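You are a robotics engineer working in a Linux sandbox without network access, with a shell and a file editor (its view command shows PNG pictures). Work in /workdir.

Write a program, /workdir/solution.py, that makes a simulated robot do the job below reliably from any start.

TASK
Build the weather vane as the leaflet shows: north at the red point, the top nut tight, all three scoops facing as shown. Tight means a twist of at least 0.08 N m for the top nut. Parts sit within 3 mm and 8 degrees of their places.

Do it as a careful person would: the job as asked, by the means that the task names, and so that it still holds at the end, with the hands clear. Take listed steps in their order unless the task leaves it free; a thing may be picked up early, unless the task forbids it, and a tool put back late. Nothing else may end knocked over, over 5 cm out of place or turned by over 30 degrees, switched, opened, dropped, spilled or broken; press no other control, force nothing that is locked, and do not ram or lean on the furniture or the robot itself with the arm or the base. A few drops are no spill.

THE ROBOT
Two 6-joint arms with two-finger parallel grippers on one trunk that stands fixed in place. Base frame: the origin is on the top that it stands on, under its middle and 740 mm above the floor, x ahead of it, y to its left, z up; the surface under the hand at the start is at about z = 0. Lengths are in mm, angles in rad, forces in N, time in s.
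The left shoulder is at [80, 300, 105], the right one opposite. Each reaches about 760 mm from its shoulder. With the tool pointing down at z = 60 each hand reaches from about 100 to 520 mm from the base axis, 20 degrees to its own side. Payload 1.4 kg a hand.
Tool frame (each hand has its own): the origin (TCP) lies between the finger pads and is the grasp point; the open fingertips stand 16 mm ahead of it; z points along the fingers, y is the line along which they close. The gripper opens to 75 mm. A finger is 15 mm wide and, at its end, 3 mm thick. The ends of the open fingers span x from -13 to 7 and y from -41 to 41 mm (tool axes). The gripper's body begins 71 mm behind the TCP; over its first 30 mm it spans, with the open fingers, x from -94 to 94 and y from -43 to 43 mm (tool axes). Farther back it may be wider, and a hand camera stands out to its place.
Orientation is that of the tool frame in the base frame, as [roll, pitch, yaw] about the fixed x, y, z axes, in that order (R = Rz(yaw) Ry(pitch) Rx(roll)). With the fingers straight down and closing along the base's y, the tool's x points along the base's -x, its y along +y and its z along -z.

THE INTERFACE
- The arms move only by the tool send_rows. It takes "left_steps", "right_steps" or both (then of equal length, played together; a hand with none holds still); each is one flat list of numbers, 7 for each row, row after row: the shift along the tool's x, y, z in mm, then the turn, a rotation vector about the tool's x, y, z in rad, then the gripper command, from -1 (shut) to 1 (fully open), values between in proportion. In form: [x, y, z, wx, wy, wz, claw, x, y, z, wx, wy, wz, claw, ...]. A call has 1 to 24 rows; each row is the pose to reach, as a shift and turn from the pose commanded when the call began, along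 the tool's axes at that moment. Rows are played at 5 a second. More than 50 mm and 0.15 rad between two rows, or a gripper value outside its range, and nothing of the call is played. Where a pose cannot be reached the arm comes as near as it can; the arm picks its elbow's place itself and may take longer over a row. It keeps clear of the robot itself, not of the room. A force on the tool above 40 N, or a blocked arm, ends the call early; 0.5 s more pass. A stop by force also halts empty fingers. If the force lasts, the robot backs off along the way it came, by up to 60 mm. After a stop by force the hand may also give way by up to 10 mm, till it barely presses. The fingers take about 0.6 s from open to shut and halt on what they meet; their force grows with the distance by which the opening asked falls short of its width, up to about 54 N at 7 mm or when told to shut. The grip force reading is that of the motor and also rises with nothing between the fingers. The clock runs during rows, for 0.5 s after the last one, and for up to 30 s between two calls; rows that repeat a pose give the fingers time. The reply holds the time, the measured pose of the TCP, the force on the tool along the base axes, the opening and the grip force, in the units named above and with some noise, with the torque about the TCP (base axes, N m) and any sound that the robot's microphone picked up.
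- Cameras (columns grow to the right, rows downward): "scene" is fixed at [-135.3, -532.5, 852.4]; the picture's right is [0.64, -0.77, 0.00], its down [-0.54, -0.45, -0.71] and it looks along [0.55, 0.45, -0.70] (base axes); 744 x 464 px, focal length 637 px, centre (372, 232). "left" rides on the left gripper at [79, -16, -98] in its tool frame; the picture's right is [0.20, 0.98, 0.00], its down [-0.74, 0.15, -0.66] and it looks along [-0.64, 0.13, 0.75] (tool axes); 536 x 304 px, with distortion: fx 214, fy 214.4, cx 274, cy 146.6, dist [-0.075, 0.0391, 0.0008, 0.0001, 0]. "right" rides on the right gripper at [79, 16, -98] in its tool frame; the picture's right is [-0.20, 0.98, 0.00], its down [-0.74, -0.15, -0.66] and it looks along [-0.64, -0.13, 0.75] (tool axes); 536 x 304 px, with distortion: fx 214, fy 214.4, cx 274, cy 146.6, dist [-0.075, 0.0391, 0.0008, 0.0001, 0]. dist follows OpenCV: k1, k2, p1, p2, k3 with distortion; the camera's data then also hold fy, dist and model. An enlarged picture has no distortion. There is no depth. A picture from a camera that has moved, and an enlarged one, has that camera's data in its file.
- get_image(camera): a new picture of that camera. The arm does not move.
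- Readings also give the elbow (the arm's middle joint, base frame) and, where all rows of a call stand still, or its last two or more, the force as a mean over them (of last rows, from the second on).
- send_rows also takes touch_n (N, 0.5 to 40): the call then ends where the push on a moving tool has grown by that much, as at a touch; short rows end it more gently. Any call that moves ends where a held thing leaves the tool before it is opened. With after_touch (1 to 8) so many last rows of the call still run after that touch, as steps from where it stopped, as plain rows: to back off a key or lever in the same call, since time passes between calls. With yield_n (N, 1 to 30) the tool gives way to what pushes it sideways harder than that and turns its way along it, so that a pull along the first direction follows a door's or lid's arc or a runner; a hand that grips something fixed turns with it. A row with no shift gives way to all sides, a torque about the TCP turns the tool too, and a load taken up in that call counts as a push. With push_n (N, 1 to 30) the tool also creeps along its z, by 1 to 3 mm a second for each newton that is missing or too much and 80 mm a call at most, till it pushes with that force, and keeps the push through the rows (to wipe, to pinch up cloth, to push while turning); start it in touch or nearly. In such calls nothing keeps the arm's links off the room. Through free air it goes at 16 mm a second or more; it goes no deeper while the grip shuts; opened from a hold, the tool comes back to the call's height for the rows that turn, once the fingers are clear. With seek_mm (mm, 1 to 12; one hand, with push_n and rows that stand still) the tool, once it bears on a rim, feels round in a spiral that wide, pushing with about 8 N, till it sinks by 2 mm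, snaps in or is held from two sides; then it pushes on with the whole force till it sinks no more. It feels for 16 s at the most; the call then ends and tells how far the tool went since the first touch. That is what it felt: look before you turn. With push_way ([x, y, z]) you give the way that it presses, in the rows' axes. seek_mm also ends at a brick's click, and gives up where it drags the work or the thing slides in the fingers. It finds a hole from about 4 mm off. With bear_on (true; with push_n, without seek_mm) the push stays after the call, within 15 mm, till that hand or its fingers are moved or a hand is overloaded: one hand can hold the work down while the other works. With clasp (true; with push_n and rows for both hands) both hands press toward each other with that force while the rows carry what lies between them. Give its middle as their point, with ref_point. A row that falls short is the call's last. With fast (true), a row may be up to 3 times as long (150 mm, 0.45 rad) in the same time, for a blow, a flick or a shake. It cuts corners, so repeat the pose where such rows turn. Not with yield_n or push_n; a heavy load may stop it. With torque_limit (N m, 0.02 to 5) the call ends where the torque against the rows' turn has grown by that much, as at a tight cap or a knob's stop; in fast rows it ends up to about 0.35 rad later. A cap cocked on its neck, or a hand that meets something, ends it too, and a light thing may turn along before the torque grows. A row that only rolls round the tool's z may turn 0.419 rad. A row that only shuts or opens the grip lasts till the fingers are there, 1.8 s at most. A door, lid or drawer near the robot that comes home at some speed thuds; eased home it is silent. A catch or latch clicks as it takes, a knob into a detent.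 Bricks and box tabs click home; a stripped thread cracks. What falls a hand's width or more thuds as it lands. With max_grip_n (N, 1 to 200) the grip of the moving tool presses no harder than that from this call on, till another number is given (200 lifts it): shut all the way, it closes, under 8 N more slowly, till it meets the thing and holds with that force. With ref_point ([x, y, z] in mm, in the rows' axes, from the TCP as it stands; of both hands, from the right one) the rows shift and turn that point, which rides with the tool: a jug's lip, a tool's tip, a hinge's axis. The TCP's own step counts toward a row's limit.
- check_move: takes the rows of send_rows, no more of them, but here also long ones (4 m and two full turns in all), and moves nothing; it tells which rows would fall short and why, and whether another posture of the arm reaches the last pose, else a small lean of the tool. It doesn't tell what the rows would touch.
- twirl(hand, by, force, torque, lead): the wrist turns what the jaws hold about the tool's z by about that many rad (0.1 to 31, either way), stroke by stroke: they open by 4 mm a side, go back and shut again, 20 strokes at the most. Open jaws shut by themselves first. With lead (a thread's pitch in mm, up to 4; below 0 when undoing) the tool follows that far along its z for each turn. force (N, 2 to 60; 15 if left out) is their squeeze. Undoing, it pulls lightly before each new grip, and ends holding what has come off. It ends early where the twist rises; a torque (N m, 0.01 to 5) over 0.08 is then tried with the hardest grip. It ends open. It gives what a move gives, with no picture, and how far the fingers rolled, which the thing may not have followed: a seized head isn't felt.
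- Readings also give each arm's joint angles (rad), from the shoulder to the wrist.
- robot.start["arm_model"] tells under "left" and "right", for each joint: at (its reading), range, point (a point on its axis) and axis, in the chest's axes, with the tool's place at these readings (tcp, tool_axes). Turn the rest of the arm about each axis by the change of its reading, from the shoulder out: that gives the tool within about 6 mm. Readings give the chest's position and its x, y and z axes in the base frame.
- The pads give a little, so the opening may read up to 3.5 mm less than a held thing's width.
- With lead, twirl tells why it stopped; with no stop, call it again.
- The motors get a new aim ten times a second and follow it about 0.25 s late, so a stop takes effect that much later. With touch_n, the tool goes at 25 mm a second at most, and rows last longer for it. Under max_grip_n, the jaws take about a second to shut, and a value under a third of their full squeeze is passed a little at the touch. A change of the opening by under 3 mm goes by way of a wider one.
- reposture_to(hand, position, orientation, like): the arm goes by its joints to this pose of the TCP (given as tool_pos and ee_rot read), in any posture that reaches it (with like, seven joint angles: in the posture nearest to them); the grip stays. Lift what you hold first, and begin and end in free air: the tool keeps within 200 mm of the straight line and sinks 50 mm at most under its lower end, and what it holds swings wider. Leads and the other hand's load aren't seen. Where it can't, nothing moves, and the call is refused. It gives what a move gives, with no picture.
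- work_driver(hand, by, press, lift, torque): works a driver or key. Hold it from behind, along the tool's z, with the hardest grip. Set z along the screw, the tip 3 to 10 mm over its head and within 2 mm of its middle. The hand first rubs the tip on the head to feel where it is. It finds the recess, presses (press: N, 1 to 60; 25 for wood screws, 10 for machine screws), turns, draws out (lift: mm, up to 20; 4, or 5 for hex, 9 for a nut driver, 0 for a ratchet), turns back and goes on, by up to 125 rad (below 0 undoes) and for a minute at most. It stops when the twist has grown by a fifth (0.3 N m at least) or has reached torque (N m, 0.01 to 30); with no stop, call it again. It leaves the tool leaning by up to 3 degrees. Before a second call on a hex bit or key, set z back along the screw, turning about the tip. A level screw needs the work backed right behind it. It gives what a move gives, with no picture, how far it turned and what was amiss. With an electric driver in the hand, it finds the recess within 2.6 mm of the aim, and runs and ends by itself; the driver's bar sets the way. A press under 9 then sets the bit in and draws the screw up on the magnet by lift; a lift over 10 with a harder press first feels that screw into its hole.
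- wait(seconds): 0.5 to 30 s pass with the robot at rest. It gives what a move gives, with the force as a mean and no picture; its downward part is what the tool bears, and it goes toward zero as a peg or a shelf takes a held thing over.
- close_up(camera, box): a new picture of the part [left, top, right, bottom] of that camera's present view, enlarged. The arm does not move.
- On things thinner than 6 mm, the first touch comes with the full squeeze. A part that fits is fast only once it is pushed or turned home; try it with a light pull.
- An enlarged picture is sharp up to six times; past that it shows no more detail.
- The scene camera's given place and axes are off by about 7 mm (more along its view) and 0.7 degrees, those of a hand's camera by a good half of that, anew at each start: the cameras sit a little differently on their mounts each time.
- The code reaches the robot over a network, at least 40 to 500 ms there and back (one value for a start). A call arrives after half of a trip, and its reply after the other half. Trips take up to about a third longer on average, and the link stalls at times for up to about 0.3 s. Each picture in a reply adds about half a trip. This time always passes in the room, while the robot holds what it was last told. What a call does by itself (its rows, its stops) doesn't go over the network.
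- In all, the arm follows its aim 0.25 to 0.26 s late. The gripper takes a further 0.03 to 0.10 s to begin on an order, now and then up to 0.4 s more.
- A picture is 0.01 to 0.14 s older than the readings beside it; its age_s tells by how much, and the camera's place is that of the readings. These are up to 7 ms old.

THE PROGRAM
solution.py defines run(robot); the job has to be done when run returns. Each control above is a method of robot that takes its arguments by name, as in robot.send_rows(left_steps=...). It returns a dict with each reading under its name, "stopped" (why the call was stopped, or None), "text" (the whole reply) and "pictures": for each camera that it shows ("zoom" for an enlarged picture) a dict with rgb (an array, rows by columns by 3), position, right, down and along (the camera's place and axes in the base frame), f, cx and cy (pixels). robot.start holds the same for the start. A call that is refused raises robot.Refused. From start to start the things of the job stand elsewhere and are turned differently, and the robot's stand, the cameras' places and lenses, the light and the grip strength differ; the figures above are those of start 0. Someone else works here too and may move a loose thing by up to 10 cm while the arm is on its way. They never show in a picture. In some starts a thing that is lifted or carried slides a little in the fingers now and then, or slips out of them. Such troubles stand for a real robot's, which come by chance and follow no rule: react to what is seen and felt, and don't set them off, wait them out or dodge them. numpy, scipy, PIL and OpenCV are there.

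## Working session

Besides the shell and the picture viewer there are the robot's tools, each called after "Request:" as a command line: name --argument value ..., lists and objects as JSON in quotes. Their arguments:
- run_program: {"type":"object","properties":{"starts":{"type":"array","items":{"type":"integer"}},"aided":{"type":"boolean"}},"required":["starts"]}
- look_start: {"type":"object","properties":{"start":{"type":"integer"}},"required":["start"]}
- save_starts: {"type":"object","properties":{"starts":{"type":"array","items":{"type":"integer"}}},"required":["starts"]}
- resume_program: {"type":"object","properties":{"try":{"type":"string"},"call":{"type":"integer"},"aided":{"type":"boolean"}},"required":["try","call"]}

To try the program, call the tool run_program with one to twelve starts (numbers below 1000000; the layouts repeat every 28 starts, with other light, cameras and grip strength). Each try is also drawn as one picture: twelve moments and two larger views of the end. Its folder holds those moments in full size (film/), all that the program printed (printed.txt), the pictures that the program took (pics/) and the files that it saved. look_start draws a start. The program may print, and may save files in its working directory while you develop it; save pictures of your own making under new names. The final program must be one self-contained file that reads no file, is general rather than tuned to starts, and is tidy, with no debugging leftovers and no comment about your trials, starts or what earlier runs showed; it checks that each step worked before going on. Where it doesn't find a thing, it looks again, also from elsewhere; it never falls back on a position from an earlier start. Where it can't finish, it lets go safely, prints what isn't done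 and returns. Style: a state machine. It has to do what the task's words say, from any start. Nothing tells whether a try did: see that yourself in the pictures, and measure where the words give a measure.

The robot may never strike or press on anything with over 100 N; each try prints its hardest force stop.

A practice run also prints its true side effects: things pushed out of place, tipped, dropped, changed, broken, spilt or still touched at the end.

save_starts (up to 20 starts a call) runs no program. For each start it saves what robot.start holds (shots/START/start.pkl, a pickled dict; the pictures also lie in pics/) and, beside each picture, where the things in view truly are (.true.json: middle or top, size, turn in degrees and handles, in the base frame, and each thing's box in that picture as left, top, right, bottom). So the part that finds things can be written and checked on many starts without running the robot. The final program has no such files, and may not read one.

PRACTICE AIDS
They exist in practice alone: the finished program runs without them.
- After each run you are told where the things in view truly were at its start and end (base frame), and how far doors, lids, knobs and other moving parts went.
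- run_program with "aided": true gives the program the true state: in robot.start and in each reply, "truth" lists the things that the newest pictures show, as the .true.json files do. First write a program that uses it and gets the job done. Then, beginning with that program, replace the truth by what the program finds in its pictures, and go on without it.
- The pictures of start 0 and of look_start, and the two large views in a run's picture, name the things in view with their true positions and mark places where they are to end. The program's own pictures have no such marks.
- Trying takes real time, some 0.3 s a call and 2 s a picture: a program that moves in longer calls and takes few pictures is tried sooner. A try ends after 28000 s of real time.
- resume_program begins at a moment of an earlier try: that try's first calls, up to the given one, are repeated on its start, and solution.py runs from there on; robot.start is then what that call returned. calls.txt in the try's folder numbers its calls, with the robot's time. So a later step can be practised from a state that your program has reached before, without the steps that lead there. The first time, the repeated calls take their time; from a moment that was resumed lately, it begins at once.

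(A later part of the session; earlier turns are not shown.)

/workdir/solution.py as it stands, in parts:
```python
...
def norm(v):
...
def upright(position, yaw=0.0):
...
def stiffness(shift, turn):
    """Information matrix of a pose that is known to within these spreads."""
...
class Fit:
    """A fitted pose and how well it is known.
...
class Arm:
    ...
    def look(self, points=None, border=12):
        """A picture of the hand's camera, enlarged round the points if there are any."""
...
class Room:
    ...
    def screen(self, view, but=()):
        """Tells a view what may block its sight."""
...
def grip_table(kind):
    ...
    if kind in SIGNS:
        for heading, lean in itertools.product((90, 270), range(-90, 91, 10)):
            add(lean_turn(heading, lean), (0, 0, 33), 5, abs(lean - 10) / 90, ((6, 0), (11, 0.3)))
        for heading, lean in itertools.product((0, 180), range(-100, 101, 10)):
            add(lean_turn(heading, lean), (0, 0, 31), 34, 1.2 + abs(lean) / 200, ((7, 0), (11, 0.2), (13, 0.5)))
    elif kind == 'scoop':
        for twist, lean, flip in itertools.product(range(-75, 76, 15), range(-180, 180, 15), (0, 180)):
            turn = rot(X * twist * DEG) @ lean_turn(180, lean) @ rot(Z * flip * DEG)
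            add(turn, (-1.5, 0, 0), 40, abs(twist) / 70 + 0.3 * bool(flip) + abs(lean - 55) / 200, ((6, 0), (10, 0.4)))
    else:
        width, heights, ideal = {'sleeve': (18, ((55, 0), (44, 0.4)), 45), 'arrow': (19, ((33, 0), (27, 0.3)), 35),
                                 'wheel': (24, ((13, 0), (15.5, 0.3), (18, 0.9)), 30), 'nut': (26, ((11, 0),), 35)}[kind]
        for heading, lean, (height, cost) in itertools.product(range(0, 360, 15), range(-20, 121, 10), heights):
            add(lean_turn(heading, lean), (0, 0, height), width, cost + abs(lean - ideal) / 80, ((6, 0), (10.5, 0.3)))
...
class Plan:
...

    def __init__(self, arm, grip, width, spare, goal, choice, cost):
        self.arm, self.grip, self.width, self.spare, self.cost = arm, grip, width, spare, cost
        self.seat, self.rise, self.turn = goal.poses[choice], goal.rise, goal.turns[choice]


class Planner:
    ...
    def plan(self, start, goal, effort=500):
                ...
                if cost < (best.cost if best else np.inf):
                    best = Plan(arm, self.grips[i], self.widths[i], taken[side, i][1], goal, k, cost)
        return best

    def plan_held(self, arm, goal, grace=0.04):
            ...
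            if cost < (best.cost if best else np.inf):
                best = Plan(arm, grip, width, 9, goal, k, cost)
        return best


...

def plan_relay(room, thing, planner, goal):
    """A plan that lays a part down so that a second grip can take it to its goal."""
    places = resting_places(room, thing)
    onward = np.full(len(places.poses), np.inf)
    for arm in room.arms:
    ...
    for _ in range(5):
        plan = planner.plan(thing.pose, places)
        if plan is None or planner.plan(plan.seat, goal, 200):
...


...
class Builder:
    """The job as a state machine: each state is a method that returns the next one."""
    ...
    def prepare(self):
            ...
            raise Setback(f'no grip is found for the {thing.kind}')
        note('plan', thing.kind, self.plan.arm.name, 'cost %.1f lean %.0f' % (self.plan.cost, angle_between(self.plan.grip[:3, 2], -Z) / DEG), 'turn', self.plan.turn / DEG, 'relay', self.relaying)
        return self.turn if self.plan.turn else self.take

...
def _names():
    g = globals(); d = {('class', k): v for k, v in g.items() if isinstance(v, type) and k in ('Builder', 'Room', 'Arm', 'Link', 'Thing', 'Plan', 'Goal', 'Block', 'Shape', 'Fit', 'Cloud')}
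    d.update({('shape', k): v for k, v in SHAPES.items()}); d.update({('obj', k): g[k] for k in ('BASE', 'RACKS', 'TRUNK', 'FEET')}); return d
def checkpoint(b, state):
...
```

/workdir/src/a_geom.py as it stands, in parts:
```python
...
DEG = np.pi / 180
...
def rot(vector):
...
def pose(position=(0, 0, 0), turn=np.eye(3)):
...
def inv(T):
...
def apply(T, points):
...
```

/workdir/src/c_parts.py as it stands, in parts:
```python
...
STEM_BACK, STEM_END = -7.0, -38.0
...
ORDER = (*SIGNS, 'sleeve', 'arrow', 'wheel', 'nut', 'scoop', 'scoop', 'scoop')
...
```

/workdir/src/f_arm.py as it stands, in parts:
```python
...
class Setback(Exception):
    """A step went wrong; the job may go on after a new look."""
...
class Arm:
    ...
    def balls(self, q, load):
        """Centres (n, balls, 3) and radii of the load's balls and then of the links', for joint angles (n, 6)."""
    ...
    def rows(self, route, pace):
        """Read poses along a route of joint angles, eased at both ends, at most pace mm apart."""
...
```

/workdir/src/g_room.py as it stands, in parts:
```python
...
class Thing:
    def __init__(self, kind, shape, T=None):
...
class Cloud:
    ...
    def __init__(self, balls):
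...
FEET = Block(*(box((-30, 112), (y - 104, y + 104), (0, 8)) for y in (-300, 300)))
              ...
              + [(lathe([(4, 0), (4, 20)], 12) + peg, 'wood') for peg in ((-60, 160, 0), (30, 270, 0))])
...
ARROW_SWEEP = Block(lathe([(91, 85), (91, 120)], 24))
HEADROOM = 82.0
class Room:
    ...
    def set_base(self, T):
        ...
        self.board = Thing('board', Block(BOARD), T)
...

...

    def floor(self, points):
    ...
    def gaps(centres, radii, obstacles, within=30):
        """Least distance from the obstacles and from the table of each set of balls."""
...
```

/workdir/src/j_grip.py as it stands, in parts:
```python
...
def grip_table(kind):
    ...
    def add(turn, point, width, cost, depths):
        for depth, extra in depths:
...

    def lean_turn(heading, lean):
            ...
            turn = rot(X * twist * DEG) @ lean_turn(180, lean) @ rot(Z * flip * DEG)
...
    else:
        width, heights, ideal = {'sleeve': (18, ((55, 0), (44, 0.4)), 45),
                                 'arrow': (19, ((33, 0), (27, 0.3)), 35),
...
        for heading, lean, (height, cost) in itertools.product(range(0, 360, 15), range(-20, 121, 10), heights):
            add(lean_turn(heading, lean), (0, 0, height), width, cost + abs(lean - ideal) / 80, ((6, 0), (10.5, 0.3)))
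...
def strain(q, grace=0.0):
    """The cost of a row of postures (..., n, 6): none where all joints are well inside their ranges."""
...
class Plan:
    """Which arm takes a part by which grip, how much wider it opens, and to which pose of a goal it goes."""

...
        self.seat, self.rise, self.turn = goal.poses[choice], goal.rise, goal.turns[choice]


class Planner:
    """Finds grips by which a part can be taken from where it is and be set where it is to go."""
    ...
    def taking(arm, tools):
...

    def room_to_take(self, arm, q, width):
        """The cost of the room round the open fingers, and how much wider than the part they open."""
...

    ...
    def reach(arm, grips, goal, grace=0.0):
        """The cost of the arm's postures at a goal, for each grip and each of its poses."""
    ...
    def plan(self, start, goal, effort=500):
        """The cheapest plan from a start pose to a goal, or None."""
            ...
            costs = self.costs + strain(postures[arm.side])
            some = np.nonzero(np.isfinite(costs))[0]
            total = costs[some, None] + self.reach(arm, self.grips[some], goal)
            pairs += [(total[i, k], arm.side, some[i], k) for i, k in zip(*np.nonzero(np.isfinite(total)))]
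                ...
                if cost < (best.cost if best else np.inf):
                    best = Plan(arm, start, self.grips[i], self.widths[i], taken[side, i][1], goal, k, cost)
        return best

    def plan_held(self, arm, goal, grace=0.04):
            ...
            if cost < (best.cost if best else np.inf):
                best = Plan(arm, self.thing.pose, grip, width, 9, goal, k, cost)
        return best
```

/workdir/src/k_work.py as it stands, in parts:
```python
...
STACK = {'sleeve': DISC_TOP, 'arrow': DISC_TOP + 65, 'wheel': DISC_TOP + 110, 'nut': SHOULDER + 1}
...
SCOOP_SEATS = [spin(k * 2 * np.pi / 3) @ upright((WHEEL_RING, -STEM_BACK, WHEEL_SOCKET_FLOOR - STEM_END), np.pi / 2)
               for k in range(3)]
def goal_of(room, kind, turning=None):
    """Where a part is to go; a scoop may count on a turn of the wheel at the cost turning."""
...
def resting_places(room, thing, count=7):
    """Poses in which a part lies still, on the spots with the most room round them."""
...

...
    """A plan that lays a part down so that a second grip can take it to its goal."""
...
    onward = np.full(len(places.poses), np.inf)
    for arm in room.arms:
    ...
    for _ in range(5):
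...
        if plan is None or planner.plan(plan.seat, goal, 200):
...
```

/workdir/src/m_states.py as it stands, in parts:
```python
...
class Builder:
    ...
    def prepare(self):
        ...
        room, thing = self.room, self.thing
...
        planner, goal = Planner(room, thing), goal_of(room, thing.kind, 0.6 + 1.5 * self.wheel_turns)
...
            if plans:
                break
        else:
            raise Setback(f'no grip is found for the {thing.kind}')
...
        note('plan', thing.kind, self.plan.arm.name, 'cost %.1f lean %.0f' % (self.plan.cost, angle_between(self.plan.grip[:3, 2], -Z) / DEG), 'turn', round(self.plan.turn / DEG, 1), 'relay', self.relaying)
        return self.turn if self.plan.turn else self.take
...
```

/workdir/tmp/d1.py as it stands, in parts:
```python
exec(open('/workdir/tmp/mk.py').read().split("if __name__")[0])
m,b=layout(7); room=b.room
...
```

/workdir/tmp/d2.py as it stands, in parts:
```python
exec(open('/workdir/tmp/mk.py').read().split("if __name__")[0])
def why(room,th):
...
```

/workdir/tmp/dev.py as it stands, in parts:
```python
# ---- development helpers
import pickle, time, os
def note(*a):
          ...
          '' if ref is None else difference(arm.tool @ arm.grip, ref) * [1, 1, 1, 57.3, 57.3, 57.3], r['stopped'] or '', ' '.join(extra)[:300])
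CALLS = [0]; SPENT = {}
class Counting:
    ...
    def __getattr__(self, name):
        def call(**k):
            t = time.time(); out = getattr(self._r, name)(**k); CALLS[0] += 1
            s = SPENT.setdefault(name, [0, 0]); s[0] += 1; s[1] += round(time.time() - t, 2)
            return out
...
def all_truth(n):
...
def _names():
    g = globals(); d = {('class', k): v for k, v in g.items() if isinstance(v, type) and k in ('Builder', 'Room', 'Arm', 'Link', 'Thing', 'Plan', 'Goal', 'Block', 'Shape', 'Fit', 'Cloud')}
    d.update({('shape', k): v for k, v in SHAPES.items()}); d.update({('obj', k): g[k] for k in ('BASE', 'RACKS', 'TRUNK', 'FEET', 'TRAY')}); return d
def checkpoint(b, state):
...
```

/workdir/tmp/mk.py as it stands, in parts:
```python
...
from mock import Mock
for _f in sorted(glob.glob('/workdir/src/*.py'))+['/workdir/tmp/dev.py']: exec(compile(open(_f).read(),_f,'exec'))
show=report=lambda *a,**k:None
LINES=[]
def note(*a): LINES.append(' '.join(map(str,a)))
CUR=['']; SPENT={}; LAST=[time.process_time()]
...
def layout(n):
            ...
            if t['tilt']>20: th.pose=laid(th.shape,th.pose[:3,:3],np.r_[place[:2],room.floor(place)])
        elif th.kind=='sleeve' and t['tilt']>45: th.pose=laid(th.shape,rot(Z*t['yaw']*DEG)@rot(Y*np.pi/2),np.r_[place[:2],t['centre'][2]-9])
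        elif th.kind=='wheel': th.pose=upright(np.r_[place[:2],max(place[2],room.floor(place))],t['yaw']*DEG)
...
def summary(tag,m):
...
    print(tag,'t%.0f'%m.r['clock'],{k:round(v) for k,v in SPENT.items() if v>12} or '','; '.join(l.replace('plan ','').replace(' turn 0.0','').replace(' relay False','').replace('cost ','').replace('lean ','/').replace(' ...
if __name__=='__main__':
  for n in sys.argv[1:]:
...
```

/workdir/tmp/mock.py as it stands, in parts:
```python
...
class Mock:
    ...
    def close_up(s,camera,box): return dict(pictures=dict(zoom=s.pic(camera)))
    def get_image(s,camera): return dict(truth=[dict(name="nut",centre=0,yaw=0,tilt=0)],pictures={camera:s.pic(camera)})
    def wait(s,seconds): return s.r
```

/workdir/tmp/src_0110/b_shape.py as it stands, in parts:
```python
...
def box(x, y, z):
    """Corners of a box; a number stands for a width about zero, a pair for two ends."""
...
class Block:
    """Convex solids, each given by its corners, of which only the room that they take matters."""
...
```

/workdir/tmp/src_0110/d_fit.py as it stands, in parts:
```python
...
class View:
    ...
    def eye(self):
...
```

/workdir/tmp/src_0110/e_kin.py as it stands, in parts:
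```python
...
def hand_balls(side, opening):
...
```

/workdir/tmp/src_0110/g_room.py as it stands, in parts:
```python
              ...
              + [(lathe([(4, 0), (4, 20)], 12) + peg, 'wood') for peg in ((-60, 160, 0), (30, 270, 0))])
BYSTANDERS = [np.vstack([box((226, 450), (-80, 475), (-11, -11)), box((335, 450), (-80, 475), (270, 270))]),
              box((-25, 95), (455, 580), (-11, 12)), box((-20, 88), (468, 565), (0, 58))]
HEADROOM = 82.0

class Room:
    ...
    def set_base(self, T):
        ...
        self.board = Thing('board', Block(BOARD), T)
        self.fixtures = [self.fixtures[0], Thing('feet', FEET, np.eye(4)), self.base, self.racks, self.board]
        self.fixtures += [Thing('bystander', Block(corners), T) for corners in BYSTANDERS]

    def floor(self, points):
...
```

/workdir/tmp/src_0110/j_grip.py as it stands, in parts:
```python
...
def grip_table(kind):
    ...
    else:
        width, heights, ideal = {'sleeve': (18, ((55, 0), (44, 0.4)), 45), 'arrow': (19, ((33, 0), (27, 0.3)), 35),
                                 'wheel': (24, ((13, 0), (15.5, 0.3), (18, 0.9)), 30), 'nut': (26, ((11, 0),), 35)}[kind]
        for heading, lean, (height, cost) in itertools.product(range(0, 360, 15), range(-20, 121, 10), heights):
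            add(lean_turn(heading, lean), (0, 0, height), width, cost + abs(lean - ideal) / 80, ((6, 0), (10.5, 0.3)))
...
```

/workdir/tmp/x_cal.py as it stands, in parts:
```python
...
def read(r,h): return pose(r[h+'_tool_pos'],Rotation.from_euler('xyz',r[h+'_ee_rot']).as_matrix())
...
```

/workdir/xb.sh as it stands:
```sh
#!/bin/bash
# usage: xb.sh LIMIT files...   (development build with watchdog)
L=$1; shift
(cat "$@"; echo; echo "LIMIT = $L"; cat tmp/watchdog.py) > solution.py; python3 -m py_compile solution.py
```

View /workdir/tmp/a.png

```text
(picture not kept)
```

```bash
cd /workdir; python3 - <<'E'
def sub(f,a,b,n=1):
    s=open(f).read(); assert a in s,(f,a); open(f,'w').write(s.replace(a,b) if n==0 else s.replace(a,b,n))
sub('src/j_grip.py','''            add(turn, (-1.5, 0, 0), 40, abs(twist) / 70 + 0.3 * bool(flip) + abs(lean - 55) / 200, ((6, 0), (10, 0.4)))
''','''            cost = abs(twist) / 70 + 0.3 * bool(flip) + abs(lean - 55) / 200
            add(turn, (-1.5, 0, 0), 40, cost, ((6, 0), (10, 0.4), (12.5, 1.2)))
        for heading, lean, height in itertools.product(range(0, 360, 90), range(-180, 180, 15), (-27, -31)):
            add(lean_turn(heading, lean), (STEM_BACK, 0, height), 6.4, 1.5, ((10, 0), (13.5, 0.3)))
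''')
sub('src/j_grip.py','''        for depth, extra in depths:
            rows.append((pose(point, turn) @ pose((3, 0, -depth)), width, cost + extra))''','''        for depth, extra in depths:
            rows.append((pose(point, turn) @ pose((np.interp(depth, (6, 14), (3, 0)), 0, -depth)), width, cost + extra))''')
sub('src/j_grip.py','''        width, heights, ideal = {'sleeve': (18, ((55, 0), (44, 0.4)), 45), 'arrow': (19, ((33, 0), (27, 0.3)), 35),
                                 'wheel': (24, ((13, 0), (15.5, 0.3), (18, 0.9)), 30), 'nut': (26, ((11, 0),), 35)}[kind]
''','''        width, heights, ideal = {'sleeve': (18, ((55, 0), (44, 0.4)), 45),
                                 'arrow': (19, ((33, 0), (27, 0.3)), 35),
                                 'wheel': (24, ((13, 0), (15.5, 0.3), (18, 0.7)), 30),
                                 'nut': (26, ((11, 0), (15, 0.1)), 35)}[kind]
''')
sub('src/g_room.py','''BYSTANDERS = [np.vstack([box((226, 450), (-80, 475), (-11, -11)), box((335, 450), (-80, 475), (270, 270))]),
              box((-25, 95), (455, 580), (-11, 12)), box((-20, 88), (468, 565), (0, 58))]
''','''TRAY = Block(box((-25, 95), (455, 580), (-11, 12)), box((-20, 88), (468, 565), (0, 58)))
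LEAFLET_FRONT, LEAFLET_SPAN = 226.0, (-80.0, 475.0)
''')
sub('src/g_room.py','''        self.fixtures = [self.fixtures[0], Thing('feet', FEET, np.eye(4)), self.base, self.racks, self.board]
        self.fixtures += [Thing('bystander', Block(corners), T) for corners in BYSTANDERS]
''','''        self.leaflet = Thing('leaflet', None, T)
        self.fixtures = [self.fixtures[0], Thing('feet', FEET, np.eye(4)), self.base, self.racks, self.board,
                         Thing('tray', TRAY, T), self.leaflet]
        self.bound_leaflet()

    def bound_leaflet(self):
        """The leaflet stands somewhere behind the board, but it ends short of any part that lies beside it."""
        right, left = LEAFLET_SPAN
        for thing in self.things:
            corners = np.zeros((1, 3)) if thing.pose is None else apply(inv(self.leaflet.pose), thing.corners)
            if corners[:, 0].max() > LEAFLET_FRONT + 20 and corners[:, 1].max() < 30:
                right = max(right, corners[:, 1].max() + 15)
        self.leaflet.shape = Block(np.vstack([box((LEAFLET_FRONT, 450), (right, left), (-11, -11)),
                                              box((LEAFLET_FRONT + 109, 450), (right, left), (270, 270))]))
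''')
sub('src/m_states.py','''        planner, goal = Planner(room, thing), goal_of(room, thing.kind, 0.6 + 1.5 * self.wheel_turns)
        self.plan, self.relaying = planner.plan(thing.pose, goal), False
        if self.plan is None:
            self.plan, self.relaying = plan_relay(room, thing, planner, goal), True
        if self.plan is None:
            raise Setback(f'no grip is found for the {thing.kind}')
''','''        room.bound_leaflet()
        planner, goal = Planner(room, thing), goal_of(room, thing.kind, 0.6 + 1.5 * self.wheel_turns)
        starts = [thing.pose] + [thing.pose @ SLEEVE_FLIP] * (thing.kind == 'sleeve' and thing.pose[2, 2] < 0.9)
        for self.relaying, find in ((False, planner.plan), (True, functools.partial(plan_relay, planner))):
            plans = [plan for plan in (find(start, goal) for start in starts) if plan]
            if plans:
                break
        else:
            raise Setback(f'no grip is found for the {thing.kind}')
        self.plan = min(plans, key=lambda plan: plan.cost)
        thing.pose = self.plan.start
''')
sub('src/k_work.py','''def plan_relay(room, thing, planner, goal):
    """A plan that lays a part down so that a second grip can take it to its goal."""
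    places = resting_places(room, thing)
''','''def plan_relay(planner, start, goal):
    """A plan that lays a part down so that a second grip can take it to its goal."""
    room = planner.room
    places = resting_places(room, planner.thing)
''')
sub('src/k_work.py','plan = planner.plan(thing.pose, places)','plan = planner.plan(start, places)')
sub('src/k_work.py','''SCOOP_SEATS = ''','''SLEEVE_FLIP = pose(65 * Z, rot(X * np.pi))
SCOOP_SEATS = ''')
sub('src/j_grip.py','''    def __init__(self, arm, grip, width, spare, goal, choice, cost):
        self.arm, self.grip, self.width, self.spare, self.cost = arm, grip, width, spare, cost
''','''    def __init__(self, arm, start, grip, width, spare, goal, choice, cost):
        self.arm, self.start, self.grip, self.width, self.spare, self.cost = arm, start, grip, width, spare, cost
''')
sub('src/j_grip.py','Plan(arm, self.grips[i],','Plan(arm, start, self.grips[i],')
sub('src/j_grip.py','Plan(arm, grip, width, 9,','Plan(arm, self.thing.pose, grip, width, 9,')
sub('tmp/mk.py',"rot(Y*np.pi/2),place)","rot(Y*np.pi/2),np.r_[place[:2],t['centre'][2]-9])")
sub('tmp/mk.py',"""    print(tag,'calls',m.n,'clock %.0f'%m.r['clock'],{k:round(v) for k,v in SPENT.items() if v>5})
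    print('   ','; '.join(l.replace('plan ','').replace(' turn 0.0','').replace(' relay False','').replace('cost ','').replace('lean ','/').replace('left','L').replace('right','R') for l in LINES if not l.startswith('stroke')),flush=True)""",
"""    odd=[l for l in LINES if not l.startswith('stroke') and (not l.startswith('plan') or 'True' in l or float(l.split()[4])>2.8)]
    print(tag,'t%.0f'%m.r['clock'],{k:round(v) for k,v in SPENT.items() if v>12} or '','; '.join(l.replace('plan ','').replace(' turn 0.0','').replace(' relay False','').replace('cost ','').replace('lean ','/').replace('left','L').replace('right','R') for l in odd),flush=True)""")
sub('src/m_states.py',"'turn', self.plan.turn / DEG,","'turn', round(self.plan.turn / DEG, 1),")
sub('tmp/dev.py',"('BASE', 'RACKS', 'TRUNK', 'FEET')","('BASE', 'RACKS', 'TRUNK', 'FEET', 'TRAY')")
E
cd tmp/m_start0; (OMP_NUM_THREADS=1 timeout 500 python3 ../mk.py 6 7 2 > ../mk1.out 2>&1 &); OMP_NUM_THREADS=1 timeout 500 python3 ../mk.py 8 12 22 2>&1 | grep -v "is built"; sleep 5; grep -v "is built" ../mk1.out
```

```text
Traceback (most recent call last):
  File "/workdir/tmp/m_start0/../mk.py", line 70, in <module>
    b.run(b.choose); summary(n,m)
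    ~~~~~^^^^^^^^^^
  File "/workdir/src/m_states.py", line 22, in run
    state = state()
  File "/workdir/src/m_states.py", line 83, in prepare
    starts = [thing.pose] + [thing.pose @ SLEEVE_FLIP] * (thing.kind == 'sleeve' and thing.pose[2, 2] < 0.9)
                            ~~~~~~~~~~~~~~~~~~~~~~~~~~~^~~~~~~~~~~~~~~~~~~~~~~~~~~~~~~~~~~~~~~~~~~~~~~~~~~~~
TypeError: can't multiply sequence by non-int of type 'numpy.bool'
Traceback (most recent call last):
  File "/workdir/tmp/m_start0/../mk.py", line 70, in <module>
    b.run(b.choose); summary(n,m)
    ~~~~~^^^^^^^^^^
  File "/workdir/src/m_states.py", line 22, in run
    state = state()
  File "/workdir/src/m_states.py", line 83, in prepare
    starts = [thing.pose] + [thing.pose @ SLEEVE_FLIP] * (thing.kind == 'sleeve' and thing.pose[2, 2] < 0.9)
                            ~~~~~~~~~~~~~~~~~~~~~~~~~~~^~~~~~~~~~~~~~~~~~~~~~~~~~~~~~~~~~~~~~~~~~~~~~~~~~~~~
TypeError: can't multiply sequence by non-int of type 'numpy.bool'
```

```bash
cd /workdir; python3 - <<'E'
def sub(f,a,b,n=1):
    s=open(f).read(); assert a in s,(f,a); open(f,'w').write(s.replace(a,b) if n==0 else s.replace(a,b,n))
sub('src/m_states.py','''        starts = [thing.pose] + [thing.pose @ SLEEVE_FLIP] * (thing.kind == 'sleeve' and thing.pose[2, 2] < 0.9)
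''','''        either_end = thing.kind == 'sleeve' and thing.pose[2, 2] < 0.9
        starts = [thing.pose, thing.pose @ SLEEVE_FLIP] if either_end else [thing.pose]
''')
E
cd tmp/m_start0; (OMP_NUM_THREADS=1 timeout 500 python3 ../mk.py 6 7 2 > ../mk1.out 2>&1 &); OMP_NUM_THREADS=1 timeout 500 python3 ../mk.py 8 12 22 2>&1 | grep -v "is built"; sleep 5; grep -v "is built" ../mk1.out
```

```text
8 t742  scoop R 1.5 /120 relay True
12 t757  scoop R 4.0 /104 relay True; scoop R 2.3 /120 relay True
22 t752  scoop R 3.1 /111 relay True; scoop R 2.4 /116 relay True
6 t706  scoop R 3.3 /97 relay True
7 t681  scoop R 2.6 /116 relay True
```

```bash
cd /workdir; python3 - <<'E'
s=open('tmp/dev.py').read()
s=s.replace('''            s = SPENT.setdefault''','''            if out.get('stopped') or 'sound' in out.get('text', '').lower(): note('  !! call', CALLS[0], name, out.get('stopped'), [l for l in out['text'].split('\\n') if 'sound' in l.lower() or 'stop' in l.lower()])
            for th in out.get('truth') or []:
                key = (th['name'], tuple(th['centre']), th['tilt'])
                if name != 'send_rows' and not any(k[0] == key[0] and norm(np.subtract(k[1], key[1])) < 2.5 and abs(k[2] - key[2]) < 3 for k in SEEN):
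                    SEEN.append(key); note('     truth', CALLS[0], th['name'], th['centre'], th['yaw'], th['tilt'])
            s = SPENT.setdefault''')
s=s.replace("CALLS = [0];","SEEN = []; CALLS = [0];")
s+='''
import builtins
def print(*a, **k):
    note('>>>', *a); builtins.print('[%d]' % CALLS[0], *a, **k)
'''
open('tmp/dev.py','w').write(s)
E
cat > tmp/full.py <<'E'

def run(robot):
    robot = Counting(robot); builder = Builder(robot)
    builder.run(builder.calibrate)
    note('END', SPENT, time.process_time())
E
cat tmp/mk1.out | tail -2; ./xb.sh 5400 src/*.py tmp/dev.py tmp/full.py; cd tmp/m_start0; cat > ../mt2.py <<'E'
import sys; sys.path[:0]=['/workdir/tmp','/workdir']
import solution as S, numpy as np
from mock import Mock
n=0; b=[t for t in S.all_truth(n) if 'base' in t['name']][0]['centre']; B=S.upright((b[0],b[1],11))
S.search_base=lambda v:S.Fit(B,.7,S.stiffness(.3,.002))
S.fit_base=lambda v,g,r:S.Fit(B,.7,S.stiffness(.3,.002))
S.search_picture=lambda room,arm,f:room.screen(arm.look())
S.Builder.MOST_SETBACKS=0
m=Mock(n); S.run(m); print(m.n,m.rows,m.pics,m.r['clock'])
E
OMP_NUM_THREADS=1 timeout 400 python3 ../mt2.py 2>&1 | tail
```

```text
The weather vane is built.
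7 t681  scoop R 2.6 /116 relay True
  File "/workdir/solution.py", line 2539, in note
    with open('log.txt', 'a') as f: print(*a, file=f)
                                    ~~~~~^^^^^^^^^^^^
  File "/workdir/solution.py", line 2628, in print
    note('>>>', *a); builtins.print('[%d]' % CALLS[0], *a, **k)
    ~~~~^^^^^^^^^^^
  File "/workdir/solution.py", line 2539, in note
    with open('log.txt', 'a') as f: print(*a, file=f)
         ~~~~^^^^^^^^^^^^^^^^
RecursionError: maximum recursion depth exceeded
```

```bash
cd /workdir; sed -i "s/with open('log.txt', 'a') as f: print(\*a, file=f)/with open('log.txt', 'a') as f: builtins.print(*a, file=f)/; s/^import pickle, time, os/import pickle, time, os, builtins/" tmp/dev.py; sed -i "s/^def note(\*a): LINES/print=builtins.print\ndef note(*a): LINES/" tmp/mk.py; ./xb.sh 5400 src/*.py tmp/dev.py tmp/full.py; cd tmp/m_start0; OMP_NUM_THREADS=1 timeout 400 python3 ../mt2.py 2>&1 | tail; cat ../mk1.out | tail -2
```

```text
  File "/workdir/solution.py", line 1320, in find_base
    view = room.screen(arm.look())
                       ~~~~~~~~^^
  File "/workdir/solution.py", line 905, in look
    picture = self.link.robot.get_image(camera=self.name)['pictures'][self.name]
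              ~~~~~~~~~~~~~~~~~~~~~~~~~^^^^^^^^^^^^^^^^^^
  File "/workdir/solution.py", line 2573, in call
    key = (th['name'], tuple(th['centre']), th['tilt'])
                       ~~~~~^^^^^^^^^^^^^^
TypeError: 'int' object is not iterable
Not done: nut, scoop, scoop, scoop, tightening the nut.
2 t308 {'prepare': 22} 
```

```bash
cd /workdir; sed -i 's/truth=\[dict(name="nut",centre=0,yaw=0,tilt=0)\]/truth=[dict(name="nut",centre=[0,0,0],yaw=0,tilt=0)]/' tmp/mock.py; cd tmp/m_start0; OMP_NUM_THREADS=1 timeout 400 python3 ../mt2.py 2>&1 | tail; cat ../mk1.out | tail -6; cat > ../d2.py <<'E'
exec(open('/workdir/tmp/mk.py').read().split("if __name__")[0])
def why(room,th):
    P=Planner(room,th)
    for arm in room.arms:
        q=P.taking(arm,th.pose@P.grips); ok=np.nonzero(np.isfinite(strain(q)))[0]
        free=[i for i in ok if np.isfinite(P.room_to_take(arm,q[i],P.widths[i])[0])]
        blame=collections.Counter(min([(room.gaps(*arm.balls(q[i],hand_balls(arm.side,P.widths[i]+8)),o).min(),o[0].kind if o else 'a table') for o in [[]]+[[t] for t in P.obstacles]])[1] for i in ok if i not in free)
        goal=goal_of(room,th.kind,0.6); ends=np.isfinite(P.reach(arm,P.grips[free],goal).min(1)).sum() if free else 0
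        print('  ',arm.name,'reach',len(ok),'free',len(free),'goal',ends,dict(blame))
    return P
if __name__=='__main__':
  for n,kind in [a.split(':') for a in sys.argv[1:]]:
    m,b=layout(int(n)); room=b.room
    for t in room.things[:ORDER.index(kind)]: t.pose=goal_of(room,t.kind).poses[0]; t.fitted=True
    for t in room.things:
        if t.kind==kind:
            print(n,t.kind,t.centre,t.pose[:3,0],t.pose[:3,2],'base',room.base.pose[:2,3]); why(room,t)
E
timeout 300 python3 ../d2.py 2:nut
```

```text
[116] Setback: the south is not found.
[118] Not done: south, north, west, east, sleeve, arrow, wheel, nut, scoop, scoop, scoop, tightening the nut.
72 1058 46 247.60000000000002
7 t681  scoop R 2.6 /116 relay True
Setback: no grip is found for the nut.
Setback: no grip is found for the nut.
Setback: no grip is found for the nut.
Not done: nut, scoop, scoop, scoop, tightening the nut.
2 t308 {'prepare': 22} 
2 nut [398. -26.  22.] [ 0.73 -0.68  0.  ] [0. 0. 1.] base [270.   0.]
   left reach 383 free 6 goal 3 {'sweep': 302, 'a table': 56, 'wheel': 1, 'board': 15, 'leaflet': 3}
   right reach 419 free 15 goal 5 {'sweep': 312, 'wheel': 2, 'a table': 62, 'board': 24, 'racks': 4}
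```

```bash
cd /workdir; python3 - <<'E'
def sub(f,a,b,n=1):
    s=open(f).read(); assert a in s,(f,a); open(f,'w').write(s.replace(a,b) if n==0 else s.replace(a,b,n))
sub('src/j_grip.py','range(-20, 121, 10), heights)','range(-60, 121, 10), heights)')
sub('src/j_grip.py','''    def room_to_take(self''','''    def roomy(self, arm, start, some):
        """Those of some grips that leave room for the hand, by a quick and rough test."""
        keep = np.ones(len(some), bool)
        for width in np.unique(self.widths[some]):
            balls, alike = hand_balls(arm.side, width + 8), self.widths[some] == width
            balls, tools = np.vstack([balls[:-45:3], balls[-45:]]), start @ self.grips[some[alike]]
            centres = balls[:, :3] @ tools[:, :3, :3].transpose(0, 2, 1) + tools[:, None, :3, 3]
            keep[alike] = self.room.gaps(centres, balls[:, 3], self.obstacles, 2) > 1
        return some[keep]

    def room_to_take(self''')
sub('src/j_grip.py','''            some = np.nonzero(np.isfinite(costs))[0]
''','''            some = self.roomy(arm, start, np.nonzero(np.isfinite(costs))[0])
''')
E
cd tmp/m_start0; (OMP_NUM_THREADS=1 timeout 500 python3 ../mk.py 2 16 > ../mk1.out 2>&1 &); OMP_NUM_THREADS=1 timeout 500 python3 ../mk.py 21 8 2>&1 | grep -v "is built"; sleep 8; grep -v "is built" ../mk1.out; cd /workdir;  ./xb.sh 5400 src/*.py tmp/dev.py tmp/full.py
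```

```text
21 t714  GUESS scoop; scoop R 4.8 /52 turn -30.0; scoop R 4.1 /52
8 t742  scoop R 1.5 /120 relay True
2 t746  scoop R 3.3 /90 turn -40.0
16 t773  GUESS scoop; scoop R 3.1 /83 relay True
```

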